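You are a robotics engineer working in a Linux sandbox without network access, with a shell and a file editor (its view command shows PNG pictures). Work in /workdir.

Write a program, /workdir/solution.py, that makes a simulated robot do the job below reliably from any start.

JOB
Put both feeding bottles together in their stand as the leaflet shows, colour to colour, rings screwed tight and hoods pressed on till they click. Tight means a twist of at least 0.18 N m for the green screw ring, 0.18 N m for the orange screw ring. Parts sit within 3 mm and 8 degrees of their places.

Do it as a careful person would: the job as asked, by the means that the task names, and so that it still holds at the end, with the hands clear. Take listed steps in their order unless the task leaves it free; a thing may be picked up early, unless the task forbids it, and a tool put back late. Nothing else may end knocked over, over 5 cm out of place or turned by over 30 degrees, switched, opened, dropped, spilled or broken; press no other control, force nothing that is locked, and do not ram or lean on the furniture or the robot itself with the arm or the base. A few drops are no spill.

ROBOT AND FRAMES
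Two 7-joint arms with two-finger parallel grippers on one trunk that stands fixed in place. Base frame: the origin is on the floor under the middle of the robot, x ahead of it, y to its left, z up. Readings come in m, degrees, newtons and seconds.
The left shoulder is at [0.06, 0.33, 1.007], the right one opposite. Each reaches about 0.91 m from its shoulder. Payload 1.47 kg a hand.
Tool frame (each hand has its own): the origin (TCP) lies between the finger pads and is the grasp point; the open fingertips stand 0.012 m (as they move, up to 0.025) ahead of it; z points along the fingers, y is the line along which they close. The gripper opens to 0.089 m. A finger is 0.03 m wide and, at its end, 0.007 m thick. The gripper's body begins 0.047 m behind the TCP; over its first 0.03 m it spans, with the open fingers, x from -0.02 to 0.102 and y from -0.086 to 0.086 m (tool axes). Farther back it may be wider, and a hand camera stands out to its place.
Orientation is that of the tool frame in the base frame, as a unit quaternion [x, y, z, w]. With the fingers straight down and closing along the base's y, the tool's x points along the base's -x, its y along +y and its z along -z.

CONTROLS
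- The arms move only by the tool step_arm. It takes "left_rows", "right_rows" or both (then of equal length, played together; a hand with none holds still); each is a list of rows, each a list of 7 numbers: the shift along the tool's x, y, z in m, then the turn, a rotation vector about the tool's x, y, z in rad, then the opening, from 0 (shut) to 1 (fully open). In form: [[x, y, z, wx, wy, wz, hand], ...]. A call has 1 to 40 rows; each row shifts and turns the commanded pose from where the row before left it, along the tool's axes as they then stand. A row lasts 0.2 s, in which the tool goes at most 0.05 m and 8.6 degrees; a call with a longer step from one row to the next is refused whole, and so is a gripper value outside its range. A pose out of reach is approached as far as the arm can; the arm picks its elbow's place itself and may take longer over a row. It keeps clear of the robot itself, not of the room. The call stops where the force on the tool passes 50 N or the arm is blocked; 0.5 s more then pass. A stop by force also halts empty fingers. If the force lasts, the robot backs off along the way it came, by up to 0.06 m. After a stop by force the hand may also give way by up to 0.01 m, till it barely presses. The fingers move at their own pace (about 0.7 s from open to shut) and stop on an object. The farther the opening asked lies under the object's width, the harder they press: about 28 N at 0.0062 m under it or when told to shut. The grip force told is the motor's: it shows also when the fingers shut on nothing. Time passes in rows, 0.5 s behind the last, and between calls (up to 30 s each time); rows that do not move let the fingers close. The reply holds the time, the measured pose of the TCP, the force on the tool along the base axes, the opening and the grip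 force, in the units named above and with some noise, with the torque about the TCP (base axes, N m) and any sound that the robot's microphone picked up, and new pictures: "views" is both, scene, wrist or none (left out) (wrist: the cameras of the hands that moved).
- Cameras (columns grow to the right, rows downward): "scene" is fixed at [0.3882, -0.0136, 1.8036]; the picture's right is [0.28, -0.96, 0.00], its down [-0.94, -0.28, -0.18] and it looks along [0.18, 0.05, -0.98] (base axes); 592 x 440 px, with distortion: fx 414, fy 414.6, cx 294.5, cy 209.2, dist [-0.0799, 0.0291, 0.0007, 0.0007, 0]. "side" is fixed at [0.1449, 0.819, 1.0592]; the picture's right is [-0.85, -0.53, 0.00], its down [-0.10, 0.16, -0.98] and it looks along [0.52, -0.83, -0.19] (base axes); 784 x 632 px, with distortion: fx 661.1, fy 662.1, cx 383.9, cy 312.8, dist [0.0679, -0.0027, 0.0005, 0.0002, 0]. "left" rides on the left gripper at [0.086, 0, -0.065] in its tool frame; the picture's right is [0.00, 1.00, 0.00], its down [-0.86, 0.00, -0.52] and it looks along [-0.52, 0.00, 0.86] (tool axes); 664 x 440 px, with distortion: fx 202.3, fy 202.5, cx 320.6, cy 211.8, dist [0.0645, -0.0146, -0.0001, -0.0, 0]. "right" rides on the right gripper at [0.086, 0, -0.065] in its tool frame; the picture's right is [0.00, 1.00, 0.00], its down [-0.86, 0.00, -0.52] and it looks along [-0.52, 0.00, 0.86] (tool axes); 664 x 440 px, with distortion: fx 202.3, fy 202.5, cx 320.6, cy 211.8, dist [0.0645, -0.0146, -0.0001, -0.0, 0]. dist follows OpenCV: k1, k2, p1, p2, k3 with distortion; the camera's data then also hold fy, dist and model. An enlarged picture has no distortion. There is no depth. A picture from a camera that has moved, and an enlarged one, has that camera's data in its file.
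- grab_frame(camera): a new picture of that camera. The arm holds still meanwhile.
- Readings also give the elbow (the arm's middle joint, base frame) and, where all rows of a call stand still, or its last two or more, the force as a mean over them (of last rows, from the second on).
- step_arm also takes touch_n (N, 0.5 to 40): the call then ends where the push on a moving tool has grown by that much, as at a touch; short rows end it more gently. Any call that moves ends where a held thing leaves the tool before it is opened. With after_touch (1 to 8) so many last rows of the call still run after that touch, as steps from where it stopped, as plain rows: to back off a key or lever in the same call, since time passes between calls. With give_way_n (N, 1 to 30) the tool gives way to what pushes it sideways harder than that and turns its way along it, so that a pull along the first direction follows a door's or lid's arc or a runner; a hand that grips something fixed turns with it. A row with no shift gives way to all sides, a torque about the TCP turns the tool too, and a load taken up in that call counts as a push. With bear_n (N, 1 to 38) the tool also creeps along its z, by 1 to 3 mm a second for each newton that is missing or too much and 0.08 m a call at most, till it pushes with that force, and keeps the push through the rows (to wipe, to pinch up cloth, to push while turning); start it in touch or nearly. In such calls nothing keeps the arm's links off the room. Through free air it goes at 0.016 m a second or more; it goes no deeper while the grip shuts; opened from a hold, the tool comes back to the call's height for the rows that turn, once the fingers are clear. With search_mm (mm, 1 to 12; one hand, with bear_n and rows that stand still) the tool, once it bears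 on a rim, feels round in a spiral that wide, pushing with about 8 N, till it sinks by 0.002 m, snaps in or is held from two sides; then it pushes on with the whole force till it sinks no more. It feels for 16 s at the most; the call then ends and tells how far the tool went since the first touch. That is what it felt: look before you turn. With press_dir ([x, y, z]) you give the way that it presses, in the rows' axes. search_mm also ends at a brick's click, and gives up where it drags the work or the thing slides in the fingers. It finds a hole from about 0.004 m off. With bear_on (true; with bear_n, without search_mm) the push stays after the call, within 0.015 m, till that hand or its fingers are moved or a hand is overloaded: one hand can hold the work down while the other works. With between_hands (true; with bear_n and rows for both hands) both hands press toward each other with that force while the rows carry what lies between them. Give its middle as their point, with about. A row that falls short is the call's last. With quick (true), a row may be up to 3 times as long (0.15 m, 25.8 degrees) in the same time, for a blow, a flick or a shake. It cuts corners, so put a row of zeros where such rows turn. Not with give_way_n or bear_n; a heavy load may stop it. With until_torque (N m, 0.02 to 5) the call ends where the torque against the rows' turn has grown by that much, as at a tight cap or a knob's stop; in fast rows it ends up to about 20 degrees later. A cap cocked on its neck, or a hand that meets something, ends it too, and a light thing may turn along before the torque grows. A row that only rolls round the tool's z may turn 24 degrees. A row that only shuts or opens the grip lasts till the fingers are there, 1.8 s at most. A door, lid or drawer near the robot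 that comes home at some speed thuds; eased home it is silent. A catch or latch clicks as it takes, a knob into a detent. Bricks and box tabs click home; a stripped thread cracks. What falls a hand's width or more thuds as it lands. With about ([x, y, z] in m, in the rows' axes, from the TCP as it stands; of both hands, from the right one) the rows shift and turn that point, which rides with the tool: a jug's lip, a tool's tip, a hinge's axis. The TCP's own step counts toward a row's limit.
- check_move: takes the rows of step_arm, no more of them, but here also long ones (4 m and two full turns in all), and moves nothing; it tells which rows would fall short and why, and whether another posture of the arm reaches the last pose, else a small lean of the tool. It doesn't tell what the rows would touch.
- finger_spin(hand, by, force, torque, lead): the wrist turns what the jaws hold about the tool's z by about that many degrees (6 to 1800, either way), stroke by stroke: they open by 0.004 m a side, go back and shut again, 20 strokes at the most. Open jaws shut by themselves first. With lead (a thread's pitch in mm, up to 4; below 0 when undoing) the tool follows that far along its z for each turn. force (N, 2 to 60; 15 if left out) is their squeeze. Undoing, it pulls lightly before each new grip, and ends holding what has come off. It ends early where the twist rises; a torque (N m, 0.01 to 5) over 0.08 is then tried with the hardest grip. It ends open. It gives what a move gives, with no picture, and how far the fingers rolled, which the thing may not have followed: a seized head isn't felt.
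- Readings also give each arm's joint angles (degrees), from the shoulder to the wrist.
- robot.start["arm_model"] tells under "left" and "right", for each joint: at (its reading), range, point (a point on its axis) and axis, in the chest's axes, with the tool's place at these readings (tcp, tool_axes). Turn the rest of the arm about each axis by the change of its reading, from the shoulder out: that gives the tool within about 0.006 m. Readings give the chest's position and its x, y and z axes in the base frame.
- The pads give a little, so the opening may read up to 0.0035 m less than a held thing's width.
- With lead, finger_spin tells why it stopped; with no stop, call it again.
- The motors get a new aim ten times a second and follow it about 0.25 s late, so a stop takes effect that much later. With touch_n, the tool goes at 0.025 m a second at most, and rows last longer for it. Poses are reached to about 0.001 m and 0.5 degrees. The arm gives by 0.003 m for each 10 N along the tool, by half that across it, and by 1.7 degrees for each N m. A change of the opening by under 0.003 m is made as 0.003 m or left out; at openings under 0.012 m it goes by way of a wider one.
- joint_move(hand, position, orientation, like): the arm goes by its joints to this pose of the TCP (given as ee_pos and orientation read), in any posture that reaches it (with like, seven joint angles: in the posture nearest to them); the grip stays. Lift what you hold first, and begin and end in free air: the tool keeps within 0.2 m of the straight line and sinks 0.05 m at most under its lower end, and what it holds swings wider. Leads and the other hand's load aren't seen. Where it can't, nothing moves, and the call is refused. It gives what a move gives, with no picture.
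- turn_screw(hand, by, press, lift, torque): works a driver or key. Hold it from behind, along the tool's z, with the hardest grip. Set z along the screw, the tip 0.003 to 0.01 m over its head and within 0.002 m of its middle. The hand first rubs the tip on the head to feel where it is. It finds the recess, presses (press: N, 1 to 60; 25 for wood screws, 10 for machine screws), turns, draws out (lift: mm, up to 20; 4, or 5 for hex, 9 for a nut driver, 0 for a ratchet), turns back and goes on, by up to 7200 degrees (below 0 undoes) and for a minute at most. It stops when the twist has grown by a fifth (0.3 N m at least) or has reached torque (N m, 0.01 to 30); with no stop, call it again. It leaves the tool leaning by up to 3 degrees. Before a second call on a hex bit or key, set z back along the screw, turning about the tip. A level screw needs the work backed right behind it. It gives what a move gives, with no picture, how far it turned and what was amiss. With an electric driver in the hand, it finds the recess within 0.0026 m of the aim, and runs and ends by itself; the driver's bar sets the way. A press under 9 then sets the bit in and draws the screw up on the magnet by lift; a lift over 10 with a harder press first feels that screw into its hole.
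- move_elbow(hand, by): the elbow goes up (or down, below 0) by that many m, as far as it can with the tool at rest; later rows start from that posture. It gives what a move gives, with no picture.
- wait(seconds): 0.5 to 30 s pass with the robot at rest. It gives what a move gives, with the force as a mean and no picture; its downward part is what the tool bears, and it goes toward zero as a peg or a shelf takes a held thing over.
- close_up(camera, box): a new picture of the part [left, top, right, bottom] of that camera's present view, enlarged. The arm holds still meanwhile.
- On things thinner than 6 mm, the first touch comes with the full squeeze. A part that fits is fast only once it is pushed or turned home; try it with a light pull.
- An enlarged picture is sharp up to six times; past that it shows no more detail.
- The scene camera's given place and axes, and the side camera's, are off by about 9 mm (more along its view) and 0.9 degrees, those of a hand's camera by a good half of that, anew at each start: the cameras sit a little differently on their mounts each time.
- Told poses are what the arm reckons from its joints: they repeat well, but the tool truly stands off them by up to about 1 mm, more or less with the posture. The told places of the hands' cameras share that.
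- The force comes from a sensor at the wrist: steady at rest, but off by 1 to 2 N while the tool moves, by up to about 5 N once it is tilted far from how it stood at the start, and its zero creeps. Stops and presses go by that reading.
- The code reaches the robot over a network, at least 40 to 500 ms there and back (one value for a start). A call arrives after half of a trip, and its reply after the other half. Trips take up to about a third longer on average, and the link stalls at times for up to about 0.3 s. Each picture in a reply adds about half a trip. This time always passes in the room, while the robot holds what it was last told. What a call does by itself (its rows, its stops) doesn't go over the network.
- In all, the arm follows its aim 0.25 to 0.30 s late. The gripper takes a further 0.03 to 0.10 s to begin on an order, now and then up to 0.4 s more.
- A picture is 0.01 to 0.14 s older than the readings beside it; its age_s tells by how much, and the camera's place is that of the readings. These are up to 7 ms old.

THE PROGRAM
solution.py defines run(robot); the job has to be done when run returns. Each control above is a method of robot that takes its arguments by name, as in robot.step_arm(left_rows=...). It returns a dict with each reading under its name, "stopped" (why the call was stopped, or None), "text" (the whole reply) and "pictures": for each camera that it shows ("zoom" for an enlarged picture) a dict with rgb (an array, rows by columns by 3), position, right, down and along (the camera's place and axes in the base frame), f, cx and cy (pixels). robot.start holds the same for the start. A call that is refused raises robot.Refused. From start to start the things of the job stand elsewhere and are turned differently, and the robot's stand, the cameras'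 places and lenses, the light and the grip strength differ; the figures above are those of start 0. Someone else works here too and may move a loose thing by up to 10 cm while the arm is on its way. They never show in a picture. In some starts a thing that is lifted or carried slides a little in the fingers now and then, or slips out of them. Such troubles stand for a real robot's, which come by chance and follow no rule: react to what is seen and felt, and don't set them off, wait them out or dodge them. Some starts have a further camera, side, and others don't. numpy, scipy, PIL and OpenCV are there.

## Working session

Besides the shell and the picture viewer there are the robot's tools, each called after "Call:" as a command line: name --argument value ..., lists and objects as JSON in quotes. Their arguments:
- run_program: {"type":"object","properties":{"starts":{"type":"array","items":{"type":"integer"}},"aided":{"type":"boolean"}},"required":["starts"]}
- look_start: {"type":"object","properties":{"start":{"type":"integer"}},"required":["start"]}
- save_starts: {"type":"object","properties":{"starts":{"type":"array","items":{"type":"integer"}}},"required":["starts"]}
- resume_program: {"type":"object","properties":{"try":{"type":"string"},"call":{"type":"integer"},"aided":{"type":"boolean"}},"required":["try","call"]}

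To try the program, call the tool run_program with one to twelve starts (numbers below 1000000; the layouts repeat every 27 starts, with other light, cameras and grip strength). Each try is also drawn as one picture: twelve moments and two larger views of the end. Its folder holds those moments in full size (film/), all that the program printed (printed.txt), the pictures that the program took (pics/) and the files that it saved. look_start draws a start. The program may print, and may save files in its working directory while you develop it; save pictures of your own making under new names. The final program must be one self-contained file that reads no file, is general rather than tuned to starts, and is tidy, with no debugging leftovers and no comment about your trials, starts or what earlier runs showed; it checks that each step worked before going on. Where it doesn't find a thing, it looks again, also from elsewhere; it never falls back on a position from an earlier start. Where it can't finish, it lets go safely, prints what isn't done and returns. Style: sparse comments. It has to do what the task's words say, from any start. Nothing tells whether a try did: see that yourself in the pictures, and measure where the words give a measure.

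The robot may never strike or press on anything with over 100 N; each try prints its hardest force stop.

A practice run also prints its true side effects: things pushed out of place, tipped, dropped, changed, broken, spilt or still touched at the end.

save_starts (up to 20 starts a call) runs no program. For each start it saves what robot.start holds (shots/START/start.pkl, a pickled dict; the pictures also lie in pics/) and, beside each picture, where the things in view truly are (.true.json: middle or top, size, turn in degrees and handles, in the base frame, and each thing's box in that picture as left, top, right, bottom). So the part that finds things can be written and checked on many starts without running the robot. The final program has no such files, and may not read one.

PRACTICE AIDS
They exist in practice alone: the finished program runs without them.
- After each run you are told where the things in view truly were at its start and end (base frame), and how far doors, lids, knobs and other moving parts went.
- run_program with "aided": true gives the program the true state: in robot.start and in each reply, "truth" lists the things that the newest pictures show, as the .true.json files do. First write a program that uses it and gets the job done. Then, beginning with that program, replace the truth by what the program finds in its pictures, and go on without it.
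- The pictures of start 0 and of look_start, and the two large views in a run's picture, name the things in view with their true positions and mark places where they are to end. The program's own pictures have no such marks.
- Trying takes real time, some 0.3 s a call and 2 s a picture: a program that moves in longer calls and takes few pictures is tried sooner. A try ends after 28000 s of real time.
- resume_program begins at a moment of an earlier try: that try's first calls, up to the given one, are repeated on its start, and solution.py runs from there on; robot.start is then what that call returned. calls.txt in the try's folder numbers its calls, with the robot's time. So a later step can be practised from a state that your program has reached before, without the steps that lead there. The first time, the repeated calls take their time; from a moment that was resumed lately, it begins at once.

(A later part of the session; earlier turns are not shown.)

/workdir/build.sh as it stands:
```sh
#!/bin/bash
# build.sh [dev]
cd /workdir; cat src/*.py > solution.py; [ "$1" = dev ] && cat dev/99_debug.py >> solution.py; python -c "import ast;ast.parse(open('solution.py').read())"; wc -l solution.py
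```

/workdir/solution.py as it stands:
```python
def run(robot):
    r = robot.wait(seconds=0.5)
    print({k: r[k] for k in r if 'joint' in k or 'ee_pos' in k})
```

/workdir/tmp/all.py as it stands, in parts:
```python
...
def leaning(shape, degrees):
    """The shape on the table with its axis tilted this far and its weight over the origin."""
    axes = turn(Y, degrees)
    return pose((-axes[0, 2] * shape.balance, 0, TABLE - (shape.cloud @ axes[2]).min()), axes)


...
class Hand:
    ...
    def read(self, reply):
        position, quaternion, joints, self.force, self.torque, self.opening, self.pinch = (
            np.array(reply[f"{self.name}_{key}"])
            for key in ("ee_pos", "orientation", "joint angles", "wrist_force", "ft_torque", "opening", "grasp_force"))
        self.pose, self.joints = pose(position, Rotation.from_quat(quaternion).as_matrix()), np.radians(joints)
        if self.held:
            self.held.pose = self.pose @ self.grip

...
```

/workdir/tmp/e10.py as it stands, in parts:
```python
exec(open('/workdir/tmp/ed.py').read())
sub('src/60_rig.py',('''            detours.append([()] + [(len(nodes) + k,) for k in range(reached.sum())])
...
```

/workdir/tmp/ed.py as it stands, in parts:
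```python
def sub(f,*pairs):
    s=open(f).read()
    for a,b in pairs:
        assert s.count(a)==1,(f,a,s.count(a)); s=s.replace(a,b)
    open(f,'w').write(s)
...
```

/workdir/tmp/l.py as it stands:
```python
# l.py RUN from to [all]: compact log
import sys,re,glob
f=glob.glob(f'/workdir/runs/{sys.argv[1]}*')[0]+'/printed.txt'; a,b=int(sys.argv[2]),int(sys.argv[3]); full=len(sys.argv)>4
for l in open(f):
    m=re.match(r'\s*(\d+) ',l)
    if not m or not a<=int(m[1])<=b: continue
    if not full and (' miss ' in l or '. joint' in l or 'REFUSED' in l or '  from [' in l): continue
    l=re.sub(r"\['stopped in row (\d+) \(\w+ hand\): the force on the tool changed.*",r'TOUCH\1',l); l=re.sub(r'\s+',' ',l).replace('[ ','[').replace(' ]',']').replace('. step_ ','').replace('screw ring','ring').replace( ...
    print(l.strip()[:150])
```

```bash
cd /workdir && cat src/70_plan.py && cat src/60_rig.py
```

```text
# ---------------------------------------------------------------- choosing grasps

PAD, PLAY, RISE, LIFT, STRADDLE = 0.0153, 0.01, 0.13, 0.08, 0.045
WRISTS = (0, -100, 100)
ROLLS = pose(axes=turn(UP, np.arange(0, -360, -15)))
# A grasp: the width that is gripped, the opening to ask for, the tool's poses on the part (roll, variant), their costs.
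Grasp = collections.namedtuple("Grasp", "width order grips costs", defaults=[0])
Plan = collections.namedtuple("Plan", "cost hand grasp grip joints slant", defaults=[False])


def grip_poses(width, floor, tilts, inset=1):
    """Tool poses on a part, tilted from its axis (camera up), with the pads' lowest corner at the floor's height."""
    tilts = np.asarray(tilts, float)
    axes, side = tool_axes(0, -tilts), np.sign(tilts)
    corner = np.column_stack([-side * PAD, 0 * side, np.full(len(side), fingertip(width))])
    inward = np.column_stack([side * np.interp(abs(tilts), (0, 30), (PAD, 0.006)), 0 * side,
                              -np.interp(abs(tilts), (45, 90), (0.004, 0.012))])
    offset = axes @ corner[..., None] + inset * (axes @ inward[..., None]) * np.array([[1], [1], [0]])
    return ROLLS[:, None] @ pose(floor * UP - offset[..., 0], axes)


def grasp_of(width, order, floors, tilts=range(-45, 91, 15), **options):
    grips = np.concatenate([grip_poses(width, floor, tilts, **options) for floor in floors], 1)
    return Grasp(width, order, grips, np.tile(0.2 * np.maximum(-np.array(tilts), 0), len(floors)))


def pinch_of(width, order, levels, depth, cost=0):
    """Tool poses with the fingertips by this depth past the part's axis, at these levels."""
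    variants = list(itertools.product(levels, range(-165, 181, 15), (-0.011, 0, 0.011)))
    grips = [pose(level * UP, tool_axes(0, tilt)) @ pose((side, 0, depth - fingertip(width))) for level, tilt, side in variants]
    return Grasp(width, order, ROLLS[:, None] @ np.array(grips), np.array([cost + 400 * abs(side) for *_, side in variants]))


def by_knob(tilts):
    """Tilted by about 53 degrees, the camera sees a vent tube end-on, and cannot tell how it hangs."""
    grasp = grasp_of(0.021, 0.01, [0.064], tilts)
    return grasp._replace(costs=grasp.costs + 25 * ramp(np.abs(tilts - 53), 30, 15))


GRASPS = {"bottle": grasp_of(0.054, 0.046, [0.056]),
          "vent tube": by_knob(np.arange(-90, 91, 10)),
          "teat": grasp_of(0.031, 0.027, [0.0045]),
          "screw ring": grasp_of(0.0546, 0.046, [0.0025]),
          "hood": grasp_of(0.0548, 0.0485, [0.004])}
# Grasps that serve only to fetch a part out of a corner, or to turn it over.
FETCHING = {"bottle": [pinch_of(0.054, 0.046, (0.03, 0.06), 0.012, 10)],
            "vent tube": [pinch_of(0.008, 0, (0.012, 0.022, 0.032), 0.004), pinch_of(0.041, 0.033, [0.0605], 0.006),
                          pinch_of(0.008, 0, (0.008, 0.013, 0.018, 0.025), 0.0015, 10)],
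            "teat": [pinch_of(0.0404, 0.0345, [0.001], 0.007, 10)],
            "screw ring": [pinch_of(0.0546, 0.046, [0.006], 0.007, 10)],
            "hood": [pinch_of(0.0548, 0.0485, (0.006, 0.02), 0.01, 10)]}
HOLDING = grasp_of(0.054, 0.044, (0.039, 0.047), (55, 65, 75, 85))
SCREWING = grasp_of(0.0546, 0.046, [SEATS["screw ring"] - 0.002], (-30, -20, -10, 0, 10, 20, 30, 45, 60))
PRESSING = grasp_of(0.013, 0.013, [SEATS["hood"] + SHAPES["hood"].height], range(0, 46, 15), inset=0)


def squeeze(room):
    return np.where(room < 1.5 * MM, np.inf, 40 * ramp(room, 12 * MM, 2 * MM) ** 2)


def backed_off(tools, distances, slant=False):
    """Poses on the way to the tool poses. It leads straight down, but at its end so that the fingers straddle the part."""
    y, z = tools[..., :3, 1], tools[..., :3, 2]
    way, near = -z if slant else unit(UP - y[..., 2:] * y), np.minimum(distances, STRADDLE)
    return shifted(tools, np.multiply.outer(near, way - UP) + np.multiply.outer(distances, UP + 0 * way))


def posture_cost(rig, hand, q, but):
    arm, links = hand.arm, hand.arm.spheres(q)[..., 3:, :]
    room = np.min([rig.scene.room(links, but), headroom(links), apart(links, TRUNK)], 0)
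    return (squeeze(room / 2) + 25 * ramp(arm.slack(q), 25, 0) ** 2 + 25 * ramp(np.degrees(q[..., 3]), 55, 25) ** 2
            + np.abs(q[..., [2, 4, 6]]) @ (2, 1, 1))


def crowding(scene, tools, width, rise, but, target, slant):
    """The cost of what stands near the gripper's way down into each tool pose."""
    shut = carried(tools, hand_spheres(width))
    swept = carried(backed_off(tools, rise * np.linspace(0, 1, 9) ** 1.7, slant), hand_spheres(width + PLAY))
    room = np.minimum(scene.room(swept, but, 12 * MM).min(0), scene.room(shut, but, 12 * MM))
    cost = squeeze(room) + squeeze(3 * np.minimum(headroom(shut), headroom(swept[0])))
    if target:
        cost[(gap_to([target], swept[..., :3], swept[..., 3] + MM) - swept[..., 3]).min((0, 2)) < 0.5 * MM] = np.inf
    return cost


def batches(cost, size=300):
    """The indices of the finite costs, in portions that spare the memory."""
    live = np.flatnonzero(np.isfinite(cost))
    return [live[first:first + size] for first in range(0, len(live), size)]


def rate(rig, hand, tools, width, rise, but, target=None, slant=False):
    """The cost of coming down into each tool pose, and the joint angles from which that way begins."""
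    shape, tools, arm = tools.shape[:-2], tools.reshape(-1, 4, 4), hand.arm
    lean = angle(tools[:, :3, 2], -UP)
    usable = (lean < 100) & (np.abs(tools[:, 2, 1]) < 0.8) & (arm.stretch(tools) < 0.645)
    cost, joints = np.where(usable, 0.15 * lean, np.inf), np.zeros((len(tools), 7))
    for live in batches(cost):
        cost[live] += crowding(rig.scene, tools[live], width, rise, but, target, slant)
    for live in batches(cost):
        way = backed_off(tools[live], rise * np.linspace(1, 0, 4), slant)
        tops, reached = arm.postures(way[0], WRISTS)
        path, good = arm.follow(tops, np.tile(way, (1, len(WRISTS), 1, 1)))
        strain = np.where(reached & good, posture_cost(rig, hand, path, but).max(0), np.inf).reshape(len(WRISTS), -1)
        cost[live] += strain.min(0)
        joints[live] = tops.reshape(len(WRISTS), -1, 7)[strain.argmin(0), np.arange(len(live))]
    return cost.reshape(shape), joints.reshape(*shape, 7)


def cheapest(rig, hand, grasp, grips, cost, joints):
    """The plan of least cost; after a setback chance has a say, so that the next try differs."""
    choice = np.unravel_index(np.argmin(cost + rig.chance(cost.shape)), cost.shape)
    return Plan(cost[choice], hand, grasp, grips[choice], joints[choice])


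def best(plans):
    return min(plans, key=lambda plan: plan.cost)


def setting_ways(part):
    """The attitudes in which a part may be let go, with their costs. A teat that is only tipped drops onto its base."""
    ways = [(way, 60 * rank) for rank, way in enumerate(resting_ways(part.shape))]
    return ways + [(leaning(part.shape, 40), 15)] * (part.kind == "teat")


def at_rest(place):
    return pose((*place[:2, 3], TABLE)) if place[2, 2] > 0.7 else place


def setting_cost(part, grasp):
    """For each variant of the grasp, the cost of the best way in which it can set the part down."""
    ways, costs = map(np.array, zip(*setting_ways(part)))
    tools = ways[:, None, None] @ grasp.grips[::12]
    able = (angle(tools[..., :3, 2], -UP) < 70) & (headroom(carried(tools, hand_spheres(grasp.width))) > -3 * MM)
    return np.where(able.any(1), costs[:, None], 240).min(0)


def plan_pick(rig, hand, part, grasp, stack=None, slant=False):
    """How to take the part so that the same hand can seat it on the stack, or else set it down."""
    cost, joints = rate(rig, hand, part.pose @ grasp.grips, grasp.width, RISE, [part], part, slant)
    usable = np.isfinite(cost).any(0)
    if stack is None:
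        cost += setting_cost(part, grasp)
    elif usable.any():
        tools = seat_pose(part, stack) @ grasp.grips[:, usable]
        cost[:, usable] += rate(rig, hand, tools, grasp.width, LIFT, [part, stack])[0].min(0)
    return cheapest(rig, hand, grasp, grasp.grips, cost + grasp.costs + 5 * slant, joints)._replace(slant=slant)


def plan_transfer(rig, part, stack):
    return best(plan_pick(rig, hand, part, GRASPS[part.kind], stack) for hand in rig.hands)


def plan_fetch(rig, part):
    return best(plan_pick(rig, hand, part, grasp, slant=slant) for hand in rig.hands for slant in (False, True)
                for grasp in [GRASPS[part.kind], *FETCHING[part.kind]])


def plan_lift(rig, hand):
    """Two shifts of the tool that bring the part just gripped out from among its neighbours."""
    firsts = np.vstack([STRADDLE * UP, *(turn(UP, range(0, 360, 30)) @ way for way in ((0.03, 0, 0.035), (0.05, 0, 0.018)))])
    lasts = np.column_stack([firsts[:, :2], np.full(len(firsts), 0.1)])
    tools = shifted(hand.aim, np.concatenate([np.linspace(0 * firsts, firsts, 8)[1:], np.linspace(firsts, lasts, 5)[1:]]))
    room = rig.scene.room(carried(tools, hand.spheres()), [hand.held], 8 * MM)
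    reached = hand.arm.follow(np.tile(hand.joints, (len(firsts), 1)), tools[[3, 6, -1]])[1]
    choice = np.argmin(np.sum(np.maximum(5 * MM - room, 0), 0) + 0.1 * np.hypot(*firsts.T[:2]) + ~reached)
    return firsts[choice], lasts[choice]


def landing(hand, places):
    """The tool poses that set the held part down in these places, or just above them where the fingers stand out."""
    tools = places @ inverse(hand.grip)
    fall = np.clip(3 * MM - headroom(carried(tools, hand_spheres(hand.grasp.width))), 0, 6 * MM)
    return shifted(tools, fall[..., None] * UP)


def plan_put(rig, hand, stack):
    """A free place on the table for the part in the hand, from which it is easily brought to the stack."""
    part, scene, options = hand.held, rig.scene, []
    spots = GRID[::4, ::4].reshape(-1, 3)
    bounds = ConvexHull(scene.area).equations
    spots = spots[(spots[:, :2] @ bounds[:, :2].T + bounds[:, 2]).max(1) < -0.01]
    room = np.minimum(scene.room(with_radii(spots[:, None] + 0.015 * UP, 0), [part], 0.09), 0.09)
    wish = np.linalg.norm(spots[:, :2] - (0.5, part.foot[1] / 3), axis=1) - 6 * room + rig.chance(len(spots)) / 100
    present, tried = part.pose, 0
    while tried < 4 and np.isfinite(wish).any():
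        spot = spots[wish.argmin()]
        wish[np.linalg.norm(spots - spot, axis=1) < 0.07] = np.inf
        for way, way_cost in setting_ways(part):
            places = pose(spot - TABLE * UP) @ ROLLS[:, None] @ way @ (ROLLS if way[2, 2] < 0.99 else ROLLS[:1])
            cost, joints = rate(rig, hand, landing(hand, places), hand.grasp.width, RISE, [part])
            cost += way_cost + squeeze(scene.room(with_radii(apply(places[:, :1], part.shape.cloud), 0.01), [part]))
            for roll in np.argsort(cost.min(1))[:12:4]:
                plan = cheapest(rig, hand, hand.grasp, places[roll], cost[roll], joints[roll])
                if plan.cost < min((option.cost for option in options), default=np.inf):
                    part.pose = at_rest(plan.grip)
                    options.append(plan._replace(cost=plan.cost + min(plan_transfer(rig, part, stack).cost, 200)))
                    part.pose = present
        tried += bool(options)
    if not options:
        raise Trouble(f"there is no place to put the {part} down")
    return best(options)


def plan_hold(rig, stack):
    """A side grasp on the bottle for one hand, and a stroke round the ring for the other that keeps clear of it."""
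    holds, grips = HOLDING.grips, SCREWING.grips
    found = np.inf, None, None, 0
    for holder in rig.hands:
        screwer = rig.other(holder)
        hold_cost, hold_joints = rate(rig, holder, stack.pose @ holds, HOLDING.width, RISE + 0.02, [stack])
        tools = shifted(stack.pose @ grips, -THREAD * UP)
        cost, joints = rate(rig, screwer, tools, SCREWING.width, RISE, [stack])
        for steps in (6, 4, 2):
            strokes = np.array([np.roll(tools, -k, 0) for k in range(steps + 1)])
            stroke_cost = np.max([np.roll(cost, -k, 0) for k in range(steps + 1)], 0) + 8 * (6 - steps)
            live = np.isfinite(stroke_cost)
            if not live.any():
                continue
            way = np.concatenate([backed_off(strokes[0, live], RISE * np.array([2, 1]) / 3), strokes[:, live]])
            path, good = screwer.arm.follow(joints[live], way)
            stroke_cost = np.where(good, stroke_cost[live] + posture_cost(rig, screwer, path, [stack]).max(0) / 2, np.inf)
            jaws, links = carried(way, hand_spheres(SCREWING.width + PLAY)), screwer.arm.spheres(path)
            for flat in np.argsort(hold_cost, None):
                hold = np.unravel_index(flat, hold_cost.shape)
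                worth = np.flatnonzero(hold_cost[hold] + stroke_cost < found[0])
                if len(worth):
                    tool = stack.pose @ holds[hold]
                    q = holder.arm.solve(tool[None], hold_joints[hold], 10, posture=False)[0][0]
                    fingers, arm = carried(tool, hand_spheres(HOLDING.width)), holder.arm.spheres(q)
                    room = np.min([apart(jaws[:, worth], fingers), apart(jaws[:, worth], arm) / 3,
                                   apart(links[:, worth], np.vstack([fingers, arm])) / 4], (0, 1))
                    total = hold_cost[hold] + stroke_cost[worth] + squeeze(room) + rig.chance(room.shape)
                    if total.min() < found[0]:
                        k = worth[total.argmin()]
                        found = (total.min(), Plan(hold_cost[hold], holder, HOLDING, holds[hold], hold_joints[hold]),
                                 Plan(stroke_cost[k], screwer, SCREWING, grips[live][k], joints[live][k]), 15 * steps)
    if found[1] is None:
        raise Trouble(f"the two hands find no room at the {stack}")
    return found[1:]


# ---------------------------------------------------------------- moving the robot

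class Hand:
    def __init__(self, start, name):
        self.name, self.side = name, 1 if name == "left" else -1
        self.arm, self.lens = Arm(start, name), start["pictures"][name]
        self.camera, self.wood = MOUNT, (0, 0)
        self.held = self.grip = self.grasp = self.haven = None
        self.read(start)
        self.aim, self.order = self.pose, FULL_OPENING
        self.aside, self.over_table = self.posture((0.36, 0.45, 1.08), 0), self.posture((0.45, 0.28, 1.03), 0)

    @property
    def parking(self):
        return self.over_table if self.held else self.aside

    def read(self, reply):
        position, quaternion, joints, self.force, self.torque, self.opening, self.pinch = (
            np.array(reply[f"{self.name}_{key}"])
            for key in ("ee_pos", "orientation", "joint angles", "wrist_force", "ft_torque", "opening", "grasp_force"))
        self.pose, self.joints = pose(position, Rotation.from_quat(quaternion).as_matrix()), np.radians(joints)
        if self.held:
            self.held.pose = self.pose @ self.grip

    def posture(self, position, tilt):
        """Joint angles for a place on the hand's own side, with the camera outward."""
        return self.arm.postures(pose(np.multiply(position, (1, self.side, 1)), tool_axes(180, -tilt))[None])[0][0]

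    def grips(self, grasp):
        """Whether the fingers have stopped on something of the grasp's width."""
        return self.pinch > 0.8 and max(grasp.width - 0.007, 0.003) < self.opening < grasp.width + 0.003

    def load(self, radius):
        return with_radii(apply(self.grip, self.held.shape.cloud), radius) if self.held else np.zeros((0, 4))

    def spheres(self):
        """The gripper and its load, in the tool frame."""
        return np.vstack([hand_spheres(self.opening), self.load(2 * MM)])

    def body(self, q):
        return np.vstack([carried(self.arm.forward(q), self.spheres()), self.arm.spheres(q)])


class Rig:
    def __init__(self, robot, scene):
        self.robot, self.scene, self.sounds = robot, scene, []
        self.hands = [Hand(robot.start, name) for name in HANDS]
        self.setbacks, self.random = 0, np.random.default_rng(0)

    def chance(self, shape):
        return self.random.normal(0, 3 * self.setbacks, shape)

    def other(self, hand):
        return self.hands[hand is self.hands[0]]

    def call(self, control, **arguments):
        try:
            reply = getattr(self.robot, control)(**arguments)
        except self.robot.Refused as refusal:
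            raise Trouble(f"{control} was refused: {refusal}") from None
        for hand in self.hands:
            if f"{hand.name}_ee_pos" in reply:
                hand.read(reply)
        self.sounds.append(str(reply.get("heard")))
        return reply

    def play(self, hand, path, **options):
        """Lead the tool through the poses, one a row; tells why it stopped early, if it did."""
        rows, aim = [], hand.aim
        for goal in path:
            # The robot takes four decimals, so each row makes up for the rounding of the last.
            step = inverse(aim) @ goal
            row = np.round([*step[:3, 3], *Rotation.from_matrix(step[:3, :3]).as_rotvec()], 4)
            aim = aim @ pose(row[:3], Rotation.from_rotvec(row[3:]).as_matrix())
            rows.append([*row.tolist(), min(hand.order / FULL_OPENING, 1)])
        for first in range(0, len(rows), 40):
            stopped = self.call("step_arm", **{f"{hand.name}_rows": rows[first:first + 40]}, **options)["stopped"]
            if stopped:
                hand.aim = hand.pose
                if "left the tool" in stopped:
                    raise Trouble(stopped)
                return stopped
        hand.aim = aim
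        return None

    def slide(self, hand, goal, step=0.03, **options):
        """Move the tool straight through free air."""
        stopped = self.play(hand, line(hand.aim, goal, step), **options)
        if stopped or np.linalg.norm((hand.pose - goal)[:3, 3]) > 5 * MM:
            hand.aim = hand.pose
            raise Trouble(stopped or f"the {hand.name} hand fell short")
        hand.aim = between(goal, hand.pose, 3)[0]

    def lower(self, hand, goal, slowly, stir=0):
        """Go down toward the goal, the last stretch slowly and in circles of this radius; tells whether it met something."""
        above = shifted(goal, UP * min(slowly, (hand.aim - goal)[2, 3] + stir))
        last = line(above, goal, MM / 3 if stir else MM)
        last = shifted(last, stir * turn(UP, 45 * np.arange(len(last)))[:, 0])
        return bool(self.play(hand, np.concatenate([line(hand.aim, above, 4 * MM), last]), touch_n=3.5))

    def jaws(self, hand, width):
        """Set the opening, and wait till the fingers are there or have come to rest on something."""
        hand.order, before = width, np.inf
        for _ in range(5):
            # A part that gives in the grip is apt to be reported as having left it.
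            with contextlib.suppress(Trouble):
                self.play(hand, [hand.aim] * 2)
            if abs(hand.opening - before) < 0.4 * MM or (abs(hand.opening - width) < 2 * MM and hand.pinch < 0.8):
                break
            before = hand.opening

    def clearance(self, hand, q):
        """How clear the arm, its gripper and its load are of everything else at these joint angles."""
        tool, links = carried(hand.arm.forward(q), hand.spheres()), hand.arm.spheres(q)[..., 3:, :]
        every, other = np.concatenate([tool, links], -2), self.other(hand)
        return np.min([self.scene.room(every, [hand.held]), 2 * headroom(every),
                       apart(every, np.vstack([other.body(other.joints), TRUNK])) - 0.01], 0)

    def route(self, hand, goal):
        """Joint angles to pass through on a clear way to the goal."""
        ends = np.array([hand.joints, goal])
        tools, snug = hand.arm.forward(ends), self.clearance(hand, ends)

        @functools.cache
        def clear(a, b):
            q = np.linspace(nodes[a], nodes[b], 3 + int(np.abs(nodes[b] - nodes[a]).sum() / 0.05))
            way = np.linalg.norm(hand.arm.forward(q)[:, None, :3, 3] - tools[:, :3, 3], axis=-1)
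            return np.all(self.clearance(hand, q) > np.minimum(0.025, (snug - MM + 0.15 * (way - 0.01)).min(1)))

        nodes, detours = [*ends, hand.parking, hand.posture((0.45, 0.2, 1.15), 0)], []
        for q, tool in zip(ends, tools):
            inward = unit((hand.arm.shoulder - tool[:3, 3]) * (1, 1, 0))
            offsets = lattice((0, 0.04, 0.12), [0], (0.04, 0.1, 0.2), 0)[:, :3] @ np.array([inward, Y, UP])
            raised, reached = hand.arm.solve(shifted(tool, offsets), q, 10, posture=False)
            strays = q + self.chance((50 * self.setbacks, 7)) / 12
            strays = strays[(hand.arm.slack(strays) > 3) & (self.clearance(hand, strays) > 0.025)][:12]
            detours.append([()] + [(len(nodes) + k,) for k in range(reached.sum() + len(strays))])
            nodes += [*raised[reached], *strays]
        ways = [(0, *leave, *via, *arrive, 1) for leave, arrive in itertools.product(*detours) for via in ((), (2,), (3,))]
        for way in sorted(ways, key=lambda way: 0.3 * len(way) + np.abs(np.diff([nodes[k] for k in way], axis=0)).sum()):
            if all(clear(a, b) for a, b in zip(way, way[1:])):
                return [q for a, b in zip(way, way[1:]) for q in np.linspace(
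                    nodes[a], nodes[b], 2 + int(np.abs(nodes[b] - nodes[a])[:6].max() / 1.3))[1:]]
        raise Trouble(f"the {hand.name} hand has no clear way")

    def travel(self, hand, goal):
        for q in self.route(hand, goal):
            self.swing(hand, q)
        self.call("wait", seconds=0.5)

    def swing(self, hand, q, splits=2):
        """Go straight through joint space; where the robot will not, in two halves."""
        T = hand.arm.forward(q)
        try:
            stopped = self.call("joint_move", hand=hand.name, position=T[:3, 3].tolist(), like=np.degrees(q).tolist(),
                                orientation=Rotation.from_matrix(T[:3, :3]).as_quat().tolist())["stopped"]
        except Trouble:
            if not splits:
                raise
            for goal in ((hand.joints + q) / 2, q):
                self.swing(hand, goal, splits - 1)
            return
        hand.aim = hand.pose if stopped else T
        if stopped:
            raise Trouble(stopped)

    def park(self, hand):
        if np.linalg.norm((hand.arm.forward(hand.parking) - hand.pose)[:3, 3]) > 0.02:
            self.travel(hand, hand.parking)

    def blinds(self, hand, tool):
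        """The spheres of the robot that may hide things from the hand's camera."""
        other = self.other(hand)
        return np.vstack([carried(tool, hand_spheres(hand.opening)[:-4]), carried(other.pose, hand_spheres(other.opening))])

    def sight(self, hand, tool):
        return Sight(hand.lens, tool @ hand.camera, self.blinds(hand, tool))

    def picture(self, hand, box):
        return self.call("close_up", camera=hand.name, box=[int(side) for side in box])["pictures"]["zoom"]

    def view(self, hand, box):
        picture = self.picture(hand, box)
        axes = Rotation.from_matrix(np.column_stack([picture[key] for key in ("right", "down", "along")]))
        hand.pose = pose(picture["position"], axes.as_matrix()) @ inverse(MOUNT)
        if hand.held:
            hand.held.pose = hand.pose @ hand.grip
        return View(picture, hand.pose @ hand.camera, hand.wood, self.blinds(hand, hand.pose))

    def look(self, hand, things, margin=0.012):
        """An enlarged picture of the things."""
        sight = self.sight(hand, hand.pose)
        points = np.vstack([thing.cloud for thing in things])
        uv = np.clip(sight.project(points[:, None] + margin * np.vstack([sight.axes.T[:2], -sight.axes.T[:2]])), 0, sight.size)
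        low, high = uv.min((0, 1)), uv.max((0, 1))
        half = sight.size / 2 * max(1 / 6, *(high - low) / sight.size)
        middle = np.clip((low + high) / 2, half, sight.size - half)
        return self.view(hand, [*middle - half, *middle + half])

    def calibrate(self, hand):
        """Find how the camera truly sits on the gripper."""
        for place in ((0.68, 0.14, 1.08), (0.62, 0.05, 1.08), (0.58, 0.2, 1.1)):
            self.travel(hand, hand.posture(place, 45))
            pictures, widths = [], []
            for width in (0.3 * FULL_OPENING, FULL_OPENING):
                self.jaws(hand, width)
                pictures.append(self.picture(hand, [170, 225, 470, 424]))
                widths.append(hand.opening)
            camera, support = calibrate(pictures, widths)
            if support > 0.85:
                return camera
        raise Trouble(f"the {hand.name} camera does not show the fingers clearly")
```

```bash
cd /workdir && cat tmp/t52.py tmp/t20.py tmp/k.py dev/99_debug.py
```

```text
# toppled parts: which plans exist
exec(open('/workdir/tmp/world.py').read())
rig,sc=world(int(sys.argv[1]))
for kind in sys.argv[2:]:
    kind={'ring':'screw ring','vent':'vent tube'}.get(kind,kind)
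    p=[p for p in sc.loose if p.kind==kind][0]; ways=resting_ways(p.shape); print(kind,[round(angle(w[:3,2],UP)) for w in ways])
    earlier=list(SEATS)[:list(SEATS).index(kind)]
    with sc.supposing([o for o in sc.loose if o.kind in earlier],earlier):
      home=p.pose
      for w in ways[1:]:
        for hd in ((0,120,240) if w[2,2]>-.99 else (0,)):
            p.pose=pose(home[:3,3]*(1,1,0),turn(UP,hd))@w; out=[]
            for k in range(3):
                t=plan_transfer(rig,p,sc.stacks[0]); out.append('T '+desc(t))
                if t.cost<45: break
                f=plan_fetch(rig,p); out.append('F '+desc(f))
                if not np.isfinite(f.cost) or f.cost>t.cost-15: break
                h=f.hand; h.held,h.grasp,h.grip=p,f.grasp,inverse(f.grip)
                q=plan_put(rig,h,sc.stacks[0]); h.held=None; p.pose=at_rest(q.grip); out.append('-> %.0f c%.0f'%(angle(p.axis,UP),q.cost))
            print(' ',round(angle(w[:3,2],UP)),hd,' | '.join(out),flush=True)
      p.pose=home
exec(open('/workdir/tmp/world.py').read())
for s in map(int,sys.argv[1:]):
    rig,sc=world(s); t0=time.time(); out=[]
    for kind in SEATS:
        for stack in sc.stacks:
            pl,p=min([(plan_transfer(rig,p,stack),p) for p in sc.loose if p.kind==kind and p.colour==PAINTS.get(kind,stack.colour)],key=lambda c:c[0].cost)
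            if pl.cost>45: out.append('%s(%.2f,%.2f):%s|F %s;'%(kind[0],*p.middle[:2],desc(pl),desc(plan_fetch(rig,p))))
            put(sc,p,stack)
        if kind=='screw ring':
            for stack in sc.stacks:
                try: a,b,n=plan_hold(rig,stack); out+=['[H %s S %s %d]'%(desc(a),desc(b),n)]*int(a.cost+b.cost>60)
                except Trouble: out.append('[NOHOLD]')
    print(s,'%.0fs'%(time.time()-t0),' '.join(out),flush=True)
# k.py RUN a b : log with only the last fit of each picture
import subprocess,sys,re
L=subprocess.run(['python','/workdir/tmp/l.py',*sys.argv[1:]],capture_output=True,text=True).stdout.split('\n')
for l,n in zip(L,L[1:]+['']):
    if ' fit ' in l and l.split(' sup')[0]==n.split(' sup')[0]: continue
    if re.match(r'\d+ [lr] \d',l) and 'TOUCH' not in l and 'stopped' not in l and 'heard' not in l: continue
    print(re.sub(r' Tz \S+| q\[.*\]','',l)[:125])


# ================= development hooks =================
import pickle, time, traceback
np.set_printoptions(precision=1, suppress=True, linewidth=220)
DBG = dict(n=0, truth={}, views=[], depth=0, t0=time.time(), last=None)
def _log(*a): print(f"{DBG['n']:3d}", ' ' * DBG['depth'] + ' '.join(str(x) for x in a))
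def _true(thing):
    name = {'bottle': thing.colour + ' feeding bottle', 'teat': 'teat', 'vent tube': 'vent tube', 'stack': 'bottle stand', 'rack': 'drip rack', 'plate': 'bottle stand'}.get(thing.kind, str(thing))
    C = [t for t in DBG['last'] or [] if t['name'] == name]
    if not C or thing.pose is None: return ''
    def mid(t):
        c = np.array(t['centre'])
        return c + turn(UP, t['yaw'])[:, 0] * (-.046 if thing.colour == 'green' else .046) + UP * (thing.middle[2] - c[2]) if thing.kind == 'stack' else c
    t = min(C, key=lambda t: np.linalg.norm(mid(t) - thing.middle))
    return f"err {(thing.middle - mid(t)) / MM} tilt {angle(thing.axis, UP):.1f}/{t['tilt']}"
_call = Rig.call
def call(self, control, **a):
    DBG['n'] += 1
    try: r = _call(self, control, **a)
    except Trouble as e:
        _log('REFUSED', control, str(e)[:300])
        if 'like' in a:
            h = self.hands[HANDS.index(a['hand'])]; P = h.arm.forward(np.linspace(h.joints, np.radians(a['like']), 21))[:, :3, 3]
            _log('   from', np.degrees(h.joints).round(), 'to', np.round(a['like']), 'dev %.0f sink %.0f' % (np.linalg.norm(P - np.linspace(P[0], P[-1], 21), axis=1).max() / MM, (min(P[0, 2], P[-1, 2]) - P[:, 2].min()) / MM))
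        raise
    if r.get('truth'): DBG['last'] = r['truth']
    name = a.get('hand') or next((k[:-5] for k in a if k.endswith('_rows')), None)
    if name:
        h = self.hands[HANDS.index(name)]
        extra = [l[:110] for l in r['text'].split('\n') if l and not l.startswith(('left_', 'right_', 'chest', 'clock', 'left joints', 'right joints', 'stopped:'))]
        _log('.', control[:5], name[0], len(a.get(name + '_rows', [])) or '', np.round(h.pose[:3, 3] / MM, 1), 'F', h.force, 'Tz %.2f op %.1f' % (h.torque[2], h.opening / MM), r[name + '_grasp_force'],
             'dq %.0f' % np.abs(np.degrees(h.joints) - a['like']).max() if 'like' in a else '', extra or '')
    return r
Rig.call = call
_play = Rig.play
def play(self, hand, path, **o):
    r = _play(self, hand, path, **o)
    if not r and len(path) > 2: _log('  miss', (hand.pose - path[-1])[:3, 3] / MM, '%.2f' % np.degrees(Rotation.from_matrix(hand.pose[:3, :3].T @ path[-1][:3, :3]).magnitude()))
    return r
Rig.play = play
_view, _picture = Rig.view, Rig.picture
def picture(self, hand, box):
    DBG['pic'] = _picture(self, hand, box); return DBG['pic']
def view(self, hand, box):
    v = _view(self, hand, box); p = DBG['pic']
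    DBG['views'].append(dict(n=DBG['n'], hand=hand.name, pic={k: p[k] for k in p if k != 'rgb'}, jpg=cv2.imencode('.jpg', p['rgb'], [cv2.IMWRITE_JPEG_QUALITY, 95, cv2.IMWRITE_JPEG_SAMPLING_FACTOR, cv2.IMWRITE_JPEG_SAMPLING_FACTOR_444])[1], tool=hand.pose, camera=hand.camera, wood=hand.wood, robot=v.robot, opening=hand.opening,
                             things=[(t.kind, t.colour, t.pose.copy(), t is hand.held, [(l.kind, l.colour, l.pose) for l in getattr(t.shape, 'layers', [])]) for t in self.scene.things()], truth=DBG['last']))
    return v
Rig.view, Rig.picture = view, picture
_fit_thing = fit_thing
def fit_thing(thing, views, others, spread, **o):
    f, s = _fit_thing(thing, views, others, spread, **o)
    if len(views) == 1 and DBG.get('in') != 'survey': _log('fit', thing, 'sup %.2f' % s, 'n', len(visible_outline(f, views[0], others)[0]), 'mv', (f.middle - thing.middle) / MM, '%.1f' % angle(f.axis, thing.axis), _true(f))
    return f, s
_rated = rated
def rated(thing, support, views, others):
    r = _rated(thing, support, views, others)
    if DBG.get('in') == 'inspect': _log('rating %.2f' % r[0])
    return r
def _wrap(cls, name):
    f = getattr(cls, name)
    def g(self, *a, **k):
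        def d(x):
            if isinstance(x, Plan): return '%s tilt %.0f cost %.0f w%.0f q%s' % (x.hand.name + ' slant' * x.slant, angle(x.grip[:3, 2], -UP) * np.sign(x.grip[2, 0] + 1e-9), x.cost, x.grasp.width / MM, np.degrees(x.joints).round().astype(int).tolist())
            return x.name if isinstance(x, Hand) else str(x) if isinstance(x, (Thing, str)) else ''
        _log('>', name, *map(d, a)); DBG['depth'] += 1; old = DBG.get('in'); DBG['in'] = name
        try:
            r = f(self, *a, **k)
            if name == 'survey':
                for t in self.scene.things(): _log(t, np.round(t.middle / MM), _true(t))
            return r
        except Trouble as e:
            if not getattr(e, 'told', 0): _log('!! TROUBLE', str(e)[:200]); e.told = 1; DBG.setdefault('troubles', []).append(f"{DBG['n']}:{str(e)[:70]}")
            raise
        finally: DBG['depth'] -= 1; DBG['in'] = old
    setattr(cls, name, g)
for _n in [n for n in 'survey pick put_down relocate seat add reach tighten press recover inspect gauge flip clear_way make_room'.split() if hasattr(Job, n)]: _wrap(Job, _n)
_run = run
def run(robot):
    try: _run(robot)
    except Exception: print(traceback.format_exc()[-1500:])
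    pickle.dump(DBG['views'], open('views.pkl', 'wb'))
    print(' ' * 4000, '\nEND calls', DBG['n'], 'real %.0f cpu %.0f' % (time.time() - DBG['t0'], time.process_time()), DBG.get('troubles'))
```

```bash
cd /workdir && cat src/20_shapes.py | sed -n 1,204p; cat tmp/world.py
```

```text
# ---------------------------------------------------------------- shapes and things

def sample(image, uv):
    """Bilinear lookup at any array of (column, row) places."""
    flat = uv.reshape(-1, 2).astype(np.float32)
    padded = np.zeros((len(flat) // 256 + 1, 256, 2), np.float32)
    padded.reshape(-1, 2)[:len(flat)] = flat
    found = cv2.remap(image, padded, None, cv2.INTER_LINEAR, borderMode=cv2.BORDER_REPLICATE)
    return found.reshape(-1, *image.shape[2:])[:len(flat)].reshape(uv.shape[:-1] + image.shape[2:])


class Lathe:
    """A solid of revolution about z. The profile's rows are r, z in mm and the paint from there on.

    With `creases`, its sharp rims count as edges even where both their faces show."""

    CELL, BORDER = 0.5 * MM, 0.03

    def __init__(self, *profile, creases=False):
        self.creases = creases
        self.paints = np.array([row[2] for row in itertools.accumulate(
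            profile, lambda last, row: row if len(row) == 3 else (*row, last[2]))])
        self.starts = np.array([row[:2] for row in profile]) * MM
        self.steps = np.roll(self.starts, -1, 0) - self.starts
        self.normals = unit(self.steps[:, ::-1] * (1, -1))
        self.radius, self.height = self.starts.max(0)
        self.reach = np.hypot(self.radius, self.height / 2)
        self.real = self.starts[:, 0] + self.steps[:, 0] / 2 > 0
        r, z = np.meshgrid(np.arange(0, self.radius + self.BORDER, self.CELL),
                           np.arange(-self.BORDER, self.height + self.BORDER, self.CELL))
        offset = np.stack([r, z], -1)[..., None, :] - self.starts
        share = np.clip(np.sum(offset * self.steps, -1) / np.sum(self.steps ** 2, -1), 0, 1)
        gaps = np.where(self.real, np.linalg.norm(offset - share[..., None] * self.steps, axis=-1), 1)
        level = (offset[..., 1] < 0) != (offset[..., 1] < self.steps[:, 1])
        behind = np.sum(offset * self.normals, -1) * self.steps[:, 1] < 0
        inside = np.sum(level & behind & self.real, -1) % 2
        self.field = (gaps.min(-1) * (1 - 2 * inside)).astype(np.float32)
        self.nearest = gaps.argmin(-1)
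        self.balance = np.sum(inside * r * z) / np.sum(inside * r)
        rz = np.vstack([np.linspace(a, a + step, int(np.linalg.norm(step) / 0.012) + 1, endpoint=False)
                        for a, step, normal in zip(self.starts, self.steps, self.normals) if normal[0] >= 0])
        self.cloud = np.vstack([np.insert(rz, 1, 0, 1) @ turn(UP, degrees) for degrees in range(0, 360, 30)])

    def cells(self, points):
        return np.stack([np.hypot(points[..., 0], points[..., 1]), points[..., 2] + self.BORDER], -1) / self.CELL

    def distance(self, points):
        cells = self.cells(points)
        within = np.clip(cells, 0, np.array(self.field.shape[::-1]) - 1)
        return sample(self.field, within) + 0.7 * self.CELL * np.linalg.norm(cells - within, axis=-1)

    def paint(self, points):
        r, z = np.clip(np.rint(self.cells(points)).astype(int), 0, np.array(self.field.shape[::-1]) - 1).T
        return self.paints[self.nearest[z, r]]

    def outline(self, eye):
        """Points on the rims and flanks that show as edges from the eye: place, tangent, outward side, paint."""
        def spun(rz, azimuth):
            r, z, azimuth = np.broadcast_arrays(rz[..., 0], rz[..., 1], azimuth)
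            return np.stack([r * np.cos(azimuth), r * np.sin(azimuth), z], -1).reshape(-1, 3)

        found = []
        for i in np.flatnonzero(self.real):
            start, step, normal = self.starts[i], self.steps[i], self.normals[i]
            graze = (start @ normal - normal[1] * eye[2]) / (normal[0] * np.hypot(*eye[:2]) + 1e-12)
            count = int(np.linalg.norm(step) / (2.5 * MM))
            if abs(graze) < 1 and count and normal[0] > 0:
                places = start + step * (np.arange(count)[:, None] + 0.5) / count
                azimuth = np.arctan2(eye[1], eye[0]) + np.arccos(graze) * np.array([[-1], [1]])
                found.append((spun(places, azimuth), spun(step + 0 * places, azimuth),
                              spun(normal + 0 * places, azimuth), [self.paints[i]] * (2 * count)))
            azimuth = np.arange(0, 2 * np.pi, 2.5 * MM / max(start[0], MM))
            rim, before = spun(start, azimuth), self.normals[i - 1]
            faces = [np.sum(spun(n, azimuth) * (eye - rim), 1) > 0 for n in (before, normal)]
            if before[0] * normal[1] - before[1] * normal[0] > 0.05 and start[0] > 0:
                edge, side = faces[0] | faces[1] if self.creases else faces[0] != faces[1], before + normal
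                paint = np.where(faces[0], self.paints[i - 1], self.paints[i])
            else:
                edge = faces[0] & faces[1] & ({self.paints[i - 1], self.paints[i]} == {"own", "white"})
                side, paint = step * (1 if self.paints[i] == "white" else -1), np.full(len(rim), "own")
            found.append((rim[edge], np.cross(UP, rim)[edge], spun(side, azimuth)[edge], paint[edge]))
        return [np.concatenate(column) for column in zip(*found)]


class Blocks:
    """A union of boxes; the rows are their middles and sizes in mm."""

    def __init__(self, *rows):
        rows = np.array(rows) * MM
        self.middles, self.halves = rows[:, :3], rows[:, 3:] / 2
        corner = (np.abs(self.middles) + self.halves).max(0)
        self.radius, self.height = np.hypot(*corner[:2]), corner[2]
        self.reach, self.balance = np.hypot(self.radius, self.height / 2), self.height
        self.cloud = np.vstack(self.middles + self.halves * lattice(*[(-1, 1)] * 3, 0)[:, None, :3])

    def distance(self, points):
        beyond = np.abs(points[..., None, :] - self.middles) - self.halves
        return (np.linalg.norm(np.maximum(beyond, 0), axis=-1) + np.minimum(beyond.max(-1), 0)).min(-1)

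    def paint(self, points):
        return np.full(len(points), "white")


class Pile:
    """A socket and the parts on it, each posed in the socket's frame."""

    def __init__(self, *layers):
        self.layers, self.cloud = layers, np.vstack([layer.cloud for layer in layers])
        self.radius, self.balance = layers[0].shape.radius, layers[0].shape.balance
        self.height = max(layer.foot[2] + layer.shape.height for layer in layers)
        self.reach = np.hypot(self.radius, self.height / 2)

    def distance(self, points):
        return np.min([layer.distance(points) for layer in self.layers], 0)

    def paint(self, points):
        nearest = np.argmin([layer.distance(points) for layer in self.layers], 0)
        return np.array([layer.paint(points) for layer in self.layers])[nearest, np.arange(len(points))]

    def outline(self, eye):
        # A bottle has play in its socket, so the socket counts only while it is empty.
        return [np.concatenate(column) for column in zip(*(layer.outline(eye) for layer in self.layers[1:] or self.layers))]


SHAPES = {
    "bottle": Lathe((0, 0, "own"), (25.5, 0), (27, 2), (27, 10.5, "white"), (27, 79.8, "own"), (27, 91, "white"),
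                    (24.9, 97.7), (19.6, 103), (19.6, 110), (20.7, 110.1), (20.7, 118), (17, 118), (17, 3), (0, 3)),
    "vent tube": Lathe((0, 0, "own"), (3.3, 0), (4, 1), (4, 43.6), (16.5, 53.8), (16.5, 59), (20.4, 59), (20.4, 62.4),
                       (10.5, 62.4), (10.5, 71.8), (9, 74.4), (0, 74.4), creases=True),
    "teat": Lathe((14, 0, "own"), (20.2, 0), (20.2, 1.9), (15.6, 1.9), (15.6, 15.4), (13.2, 20.6), (5, 29.5), (5.7, 34),
                  (6.3, 37.5), (4, 42), (0, 42), (0, 24), (14, 15)),
    "screw ring": Lathe((21, 0, "own"), (26, 0), (27.4, 1), (27.4, 12.2), (24.1, 14), (24.1, 19), (22.6, 21),
                        (16.5, 21), (16.5, 17.7), (21, 17.7)),
    "hood": Lathe((24.6, 0, "own"), (27.5, 0), (27.5, 30), (21.6, 44.7), (18.4, 48.4), (14, 50), (0, 50), (0, 48),
                  (15, 48), (24.6, 29)),
    "socket": Lathe((28, 8, "own"), (33.5, 8), (32.2, 34), (28.9, 34)),
    "plate": Blocks((0, 0, 4, 180, 88, 8)),
    "rack": Blocks((0, 0, 2, 132, 72, 4), (0, 0, 67, 120, 50, 4), (-58, 0, 34, 4, 50, 68), (58, 0, 34, 4, 50, 68)),
}
PAINTS = {"vent tube": "blue", "teat": "tan"}
# The leaflet's steps, each with the height over the table at which the part's foot comes to rest.
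SEATS = {"bottle": 0.010, "vent tube": 0.068, "teat": 0.131, "screw ring": 0.1215, "hood": 0.131}
PITCH, THREAD, SPACING = 4 * MM, 6 * MM, 92 * MM


class Thing:
    """A shape with its pose, which is None while the thing has yet to be found."""

    def __init__(self, kind, colour, T=None, shape=None):
        self.kind, self.colour, self.shape = kind, colour, shape or SHAPES[kind]
        self.pose, self.last = T, None

    def __str__(self):
        return f"{self.colour} {self.kind}"

    @property
    def foot(self):
        return self.pose[:3, 3]

    @property
    def axis(self):
        return self.pose[:3, 2]

    @property
    def middle(self):
        return self.foot + self.axis * self.shape.height / 2

    @property
    def cloud(self):
        return apply(self.pose, self.shape.cloud)

    def at(self, T):
        return Thing(self.kind, self.colour, T, self.shape)

    def lose(self):
        if self.pose is not None:
            self.pose, self.last = None, self.pose

    def local(self, points):
        return (points - self.foot) @ inverse(self.pose[:3, :3]).T

    def distance(self, points):
        return self.shape.distance(self.local(points))

    def paint(self, points):
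        paints = self.shape.paint(self.local(points))
        return np.where(paints == "own", self.colour, paints)

    def outline(self, eye):
        points, tangents, sides, paints = self.shape.outline(self.local(eye))
        axes = self.pose[:3, :3].T
        return apply(self.pose, points), tangents @ axes, sides @ axes, np.where(paints == "own", self.colour, paints)


def gap_to(things, points, within):
    """Distance from the points to the nearest of the things, told only up to `within`."""
    gap = np.array(np.broadcast_to(within, points.shape[:-1]), float)
    for thing in things:
        near = np.sum((points - thing.middle) ** 2, -1) < (thing.shape.reach + within) ** 2
        if near.any():
            gap[near] = np.minimum(gap[near], thing.distance(points[near]))
    return gap
exec(open('/workdir/tmp/dev.py').read())
class Fake:
    Refused=KeyError
def world(s):
    P,H=pickle.load(open(f'/workdir/tmp/world{s}.pkl','rb')); P=[Thing(*p) if p[0] not in('socket','stack') else Thing('stack',p[1],p[2],1) for p in P]
    r=Fake(); r.start=pickle.load(open(f'/workdir/shots/{s}/start.pkl','rb')); sc=Scene(); sc.set_clutter(H); rig=Rig(r,sc); sc.H=H
    for t in [sc.rack,sc.plate,*sc.loose,*sc.stacks]:
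        p=next(p for p in P if str(p)==str(t)); P.remove(p); t.pose=p.pose
    sc.area=[t.middle[:2] for t in sc.things()]
    for h in rig.hands: h.joints=h.parking; h.pose=h.arm.forward(h.joints)
    return rig,sc
def put(sc,p,stack):
    sc.loose.remove(p); stack.shape=Pile(*stack.shape.layers,p.at(pose(SEATS[p.kind]*UP)))
def desc(p):
    z=p.grip[:3,2]; return '%s%s w%.0f t%d c%.0f'%(p.hand.name[0],'S'*p.slant,p.grasp.width/MM,round(angle(z,-UP)*np.sign(p.grip[2,0]+1e-9)),p.cost) if np.isfinite(p.cost) else '-'
COL=dict(green=(0,170,0),orange=(0,130,255),blue=(255,60,0),tan=(120,190,220),white=(150,150,150))
def topmap(sc,centre,half,px,extra=()):
    k=px/(2*half[1]); h=int(2*half[0]*k)
    r,c=np.mgrid[:h,:px]; P=np.stack([centre[0]+half[0]-r/k,centre[1]+half[1]-c/k],-1)
    H=ndimage.map_coordinates(sc.H,np.moveaxis((P-GRID[0,0,:2])/CELL,-1,0),order=0)
    im=np.dstack([255-np.clip(H*700+(H>0)*40,0,255)]*2+[255-np.clip(H*300,0,255)]).astype('u1')
    uv=lambda p: np.rint(np.c_[(centre[1]+half[1]-p[:,1])*k,(centre[0]+half[0]-p[:,0])*k]).astype(np.int32)
    for t in sc.things():
        if t.kind=='vent tube':
            for z in np.arange(0,.075,.002):
                rr=np.interp(z,(0,.044,.054,.0589,.059,.062,.0621,.075),(3.5,3.5,16,16,20.5,20.5,10,10))*MM
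                a=np.linspace(0,6.3,20); cv2.fillConvexPoly(im,cv2.convexHull(uv(apply(t.pose,np.c_[rr*np.cos(a),rr*np.sin(a),0*a+z]))),COL['blue'])
        elif t.kind=='rack':
            for m,hh in zip(t.shape.middles,t.shape.halves): cv2.polylines(im,[cv2.convexHull(uv(apply(t.pose,m+hh*lattice((-1,1),(-1,1),(-1,1),0)[:,:3])))],True,(0,0,0),1)
        else: cv2.fillConvexPoly(im,cv2.convexHull(uv(apply(t.pose,t.shape.cloud))),COL[t.colour]); cv2.putText(im,{'screw ring':'r','stack':'','plate':''}.get(t.kind,t.kind[0]),(uv(t.middle[None])[0]+(-3,3)).tolist(),0,.35,(0,0,0))
    for S in extra:
        for u,s in zip(uv(S[:,:3]),S): cv2.circle(im,u.tolist(),int(s[3]*k),(200,0,200),1)
    return cv2.copyMakeBorder(im,1,1,1,1,0)
def grid(ims,cols):
    while len(ims)%cols: ims.append(ims[0]*0)
    cv2.imwrite('/workdir/tmp/a.png',np.vstack([np.hstack(ims[i:i+cols]) for i in range(0,len(ims),cols)]))
```

```bash
cd /workdir && grep -n "def leaning" -A14 src/*.py | head -50; cat > tmp/e.py <<'E'
exec(open('/workdir/tmp/ed.py').read())
sub('src/70_plan.py',('''    return ways + [(leaning(part.shape, 40), 15)] * (part.kind == "teat")''','''    return ways + [(leaning(part.shape, tip), tip - 15) for tip in (20, 30, 40) if part.kind == "teat"]'''))
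E
cat tmp/ed.py
```

```text
src/40_survey.py:9:def leaning(shape, degrees):
src/40_survey.py-10-    """The shape on the table with its axis tilted this far and its weight over the origin."""
src/40_survey.py-11-    axes = turn(Y, degrees)
src/40_survey.py-12-    return pose((-axes[0, 2] * shape.balance, 0, TABLE - (shape.cloud @ axes[2]).min()), axes)
src/40_survey.py-13-
src/40_survey.py-14-
src/40_survey.py-15-def resting_ways(shape):
src/40_survey.py-16-    """The attitudes in which a shape stays on the table, its base first."""
src/40_survey.py-17-    if not isinstance(shape, Lathe):
src/40_survey.py-18-        return [pose((0, 0, TABLE))]
src/40_survey.py-19-    rim = np.vstack([shape.starts, shape.starts * (-1, 1)])
src/40_survey.py-20-    leans = []
src/40_survey.py-21-    for *normal, depth in ConvexHull(rim).equations:
src/40_survey.py-22-        feet = rim[np.abs(rim @ normal + depth) < 1e-6]
src/40_survey.py-23-        side = (feet - (0, shape.balance)) @ (-normal[1], normal[0])
def sub(f,*pairs):
    s=open(f).read()
    for a,b in pairs:
        assert s.count(a)==1,(f,a,s.count(a)); s=s.replace(a,b)
    open(f,'w').write(s)
def span(f,a,b,new):
    s=open(f).read(); i=s.index(a); j=s.index(b,i) if b else len(s); open(f,'w').write(s[:i]+new+s[j:])
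```

```bash
cd /workdir && python tmp/e.py && ./build.sh && time python tmp/t52.py 20 teat && time python tmp/t52.py 15 teat
```

```text
1855 solution.py
teat [0, 113]
  113 0 T - | F l w40 t105 c38 | -> 0 c51 | T r w31 t30 c9
  113 120 T - | F l w40 t90 c35 | -> 0 c32 | T r w31 t30 c9
  113 240 T - | F l w40 t105 c41 | -> 0 c51 | T r w31 t30 c9
teat [0, 113]
  113 0 T - | F l w40 t105 c36 | -> 0 c42 | T r w31 t0 c0
  113 120 T - | F l w40 t90 c35 | -> 0 c23 | T r w31 t0 c0
  113 240 T - | F l w40 t90 c35 | -> 0 c23 | T r w31 t0 c0
real	0m20.523s
user	0m20.274s
sys	0m0.200s

real	0m15.466s
user	0m15.350s
sys	0m0.107s
```

```bash
cd /workdir && ./build.sh dev
```

```text
1939 solution.py
```

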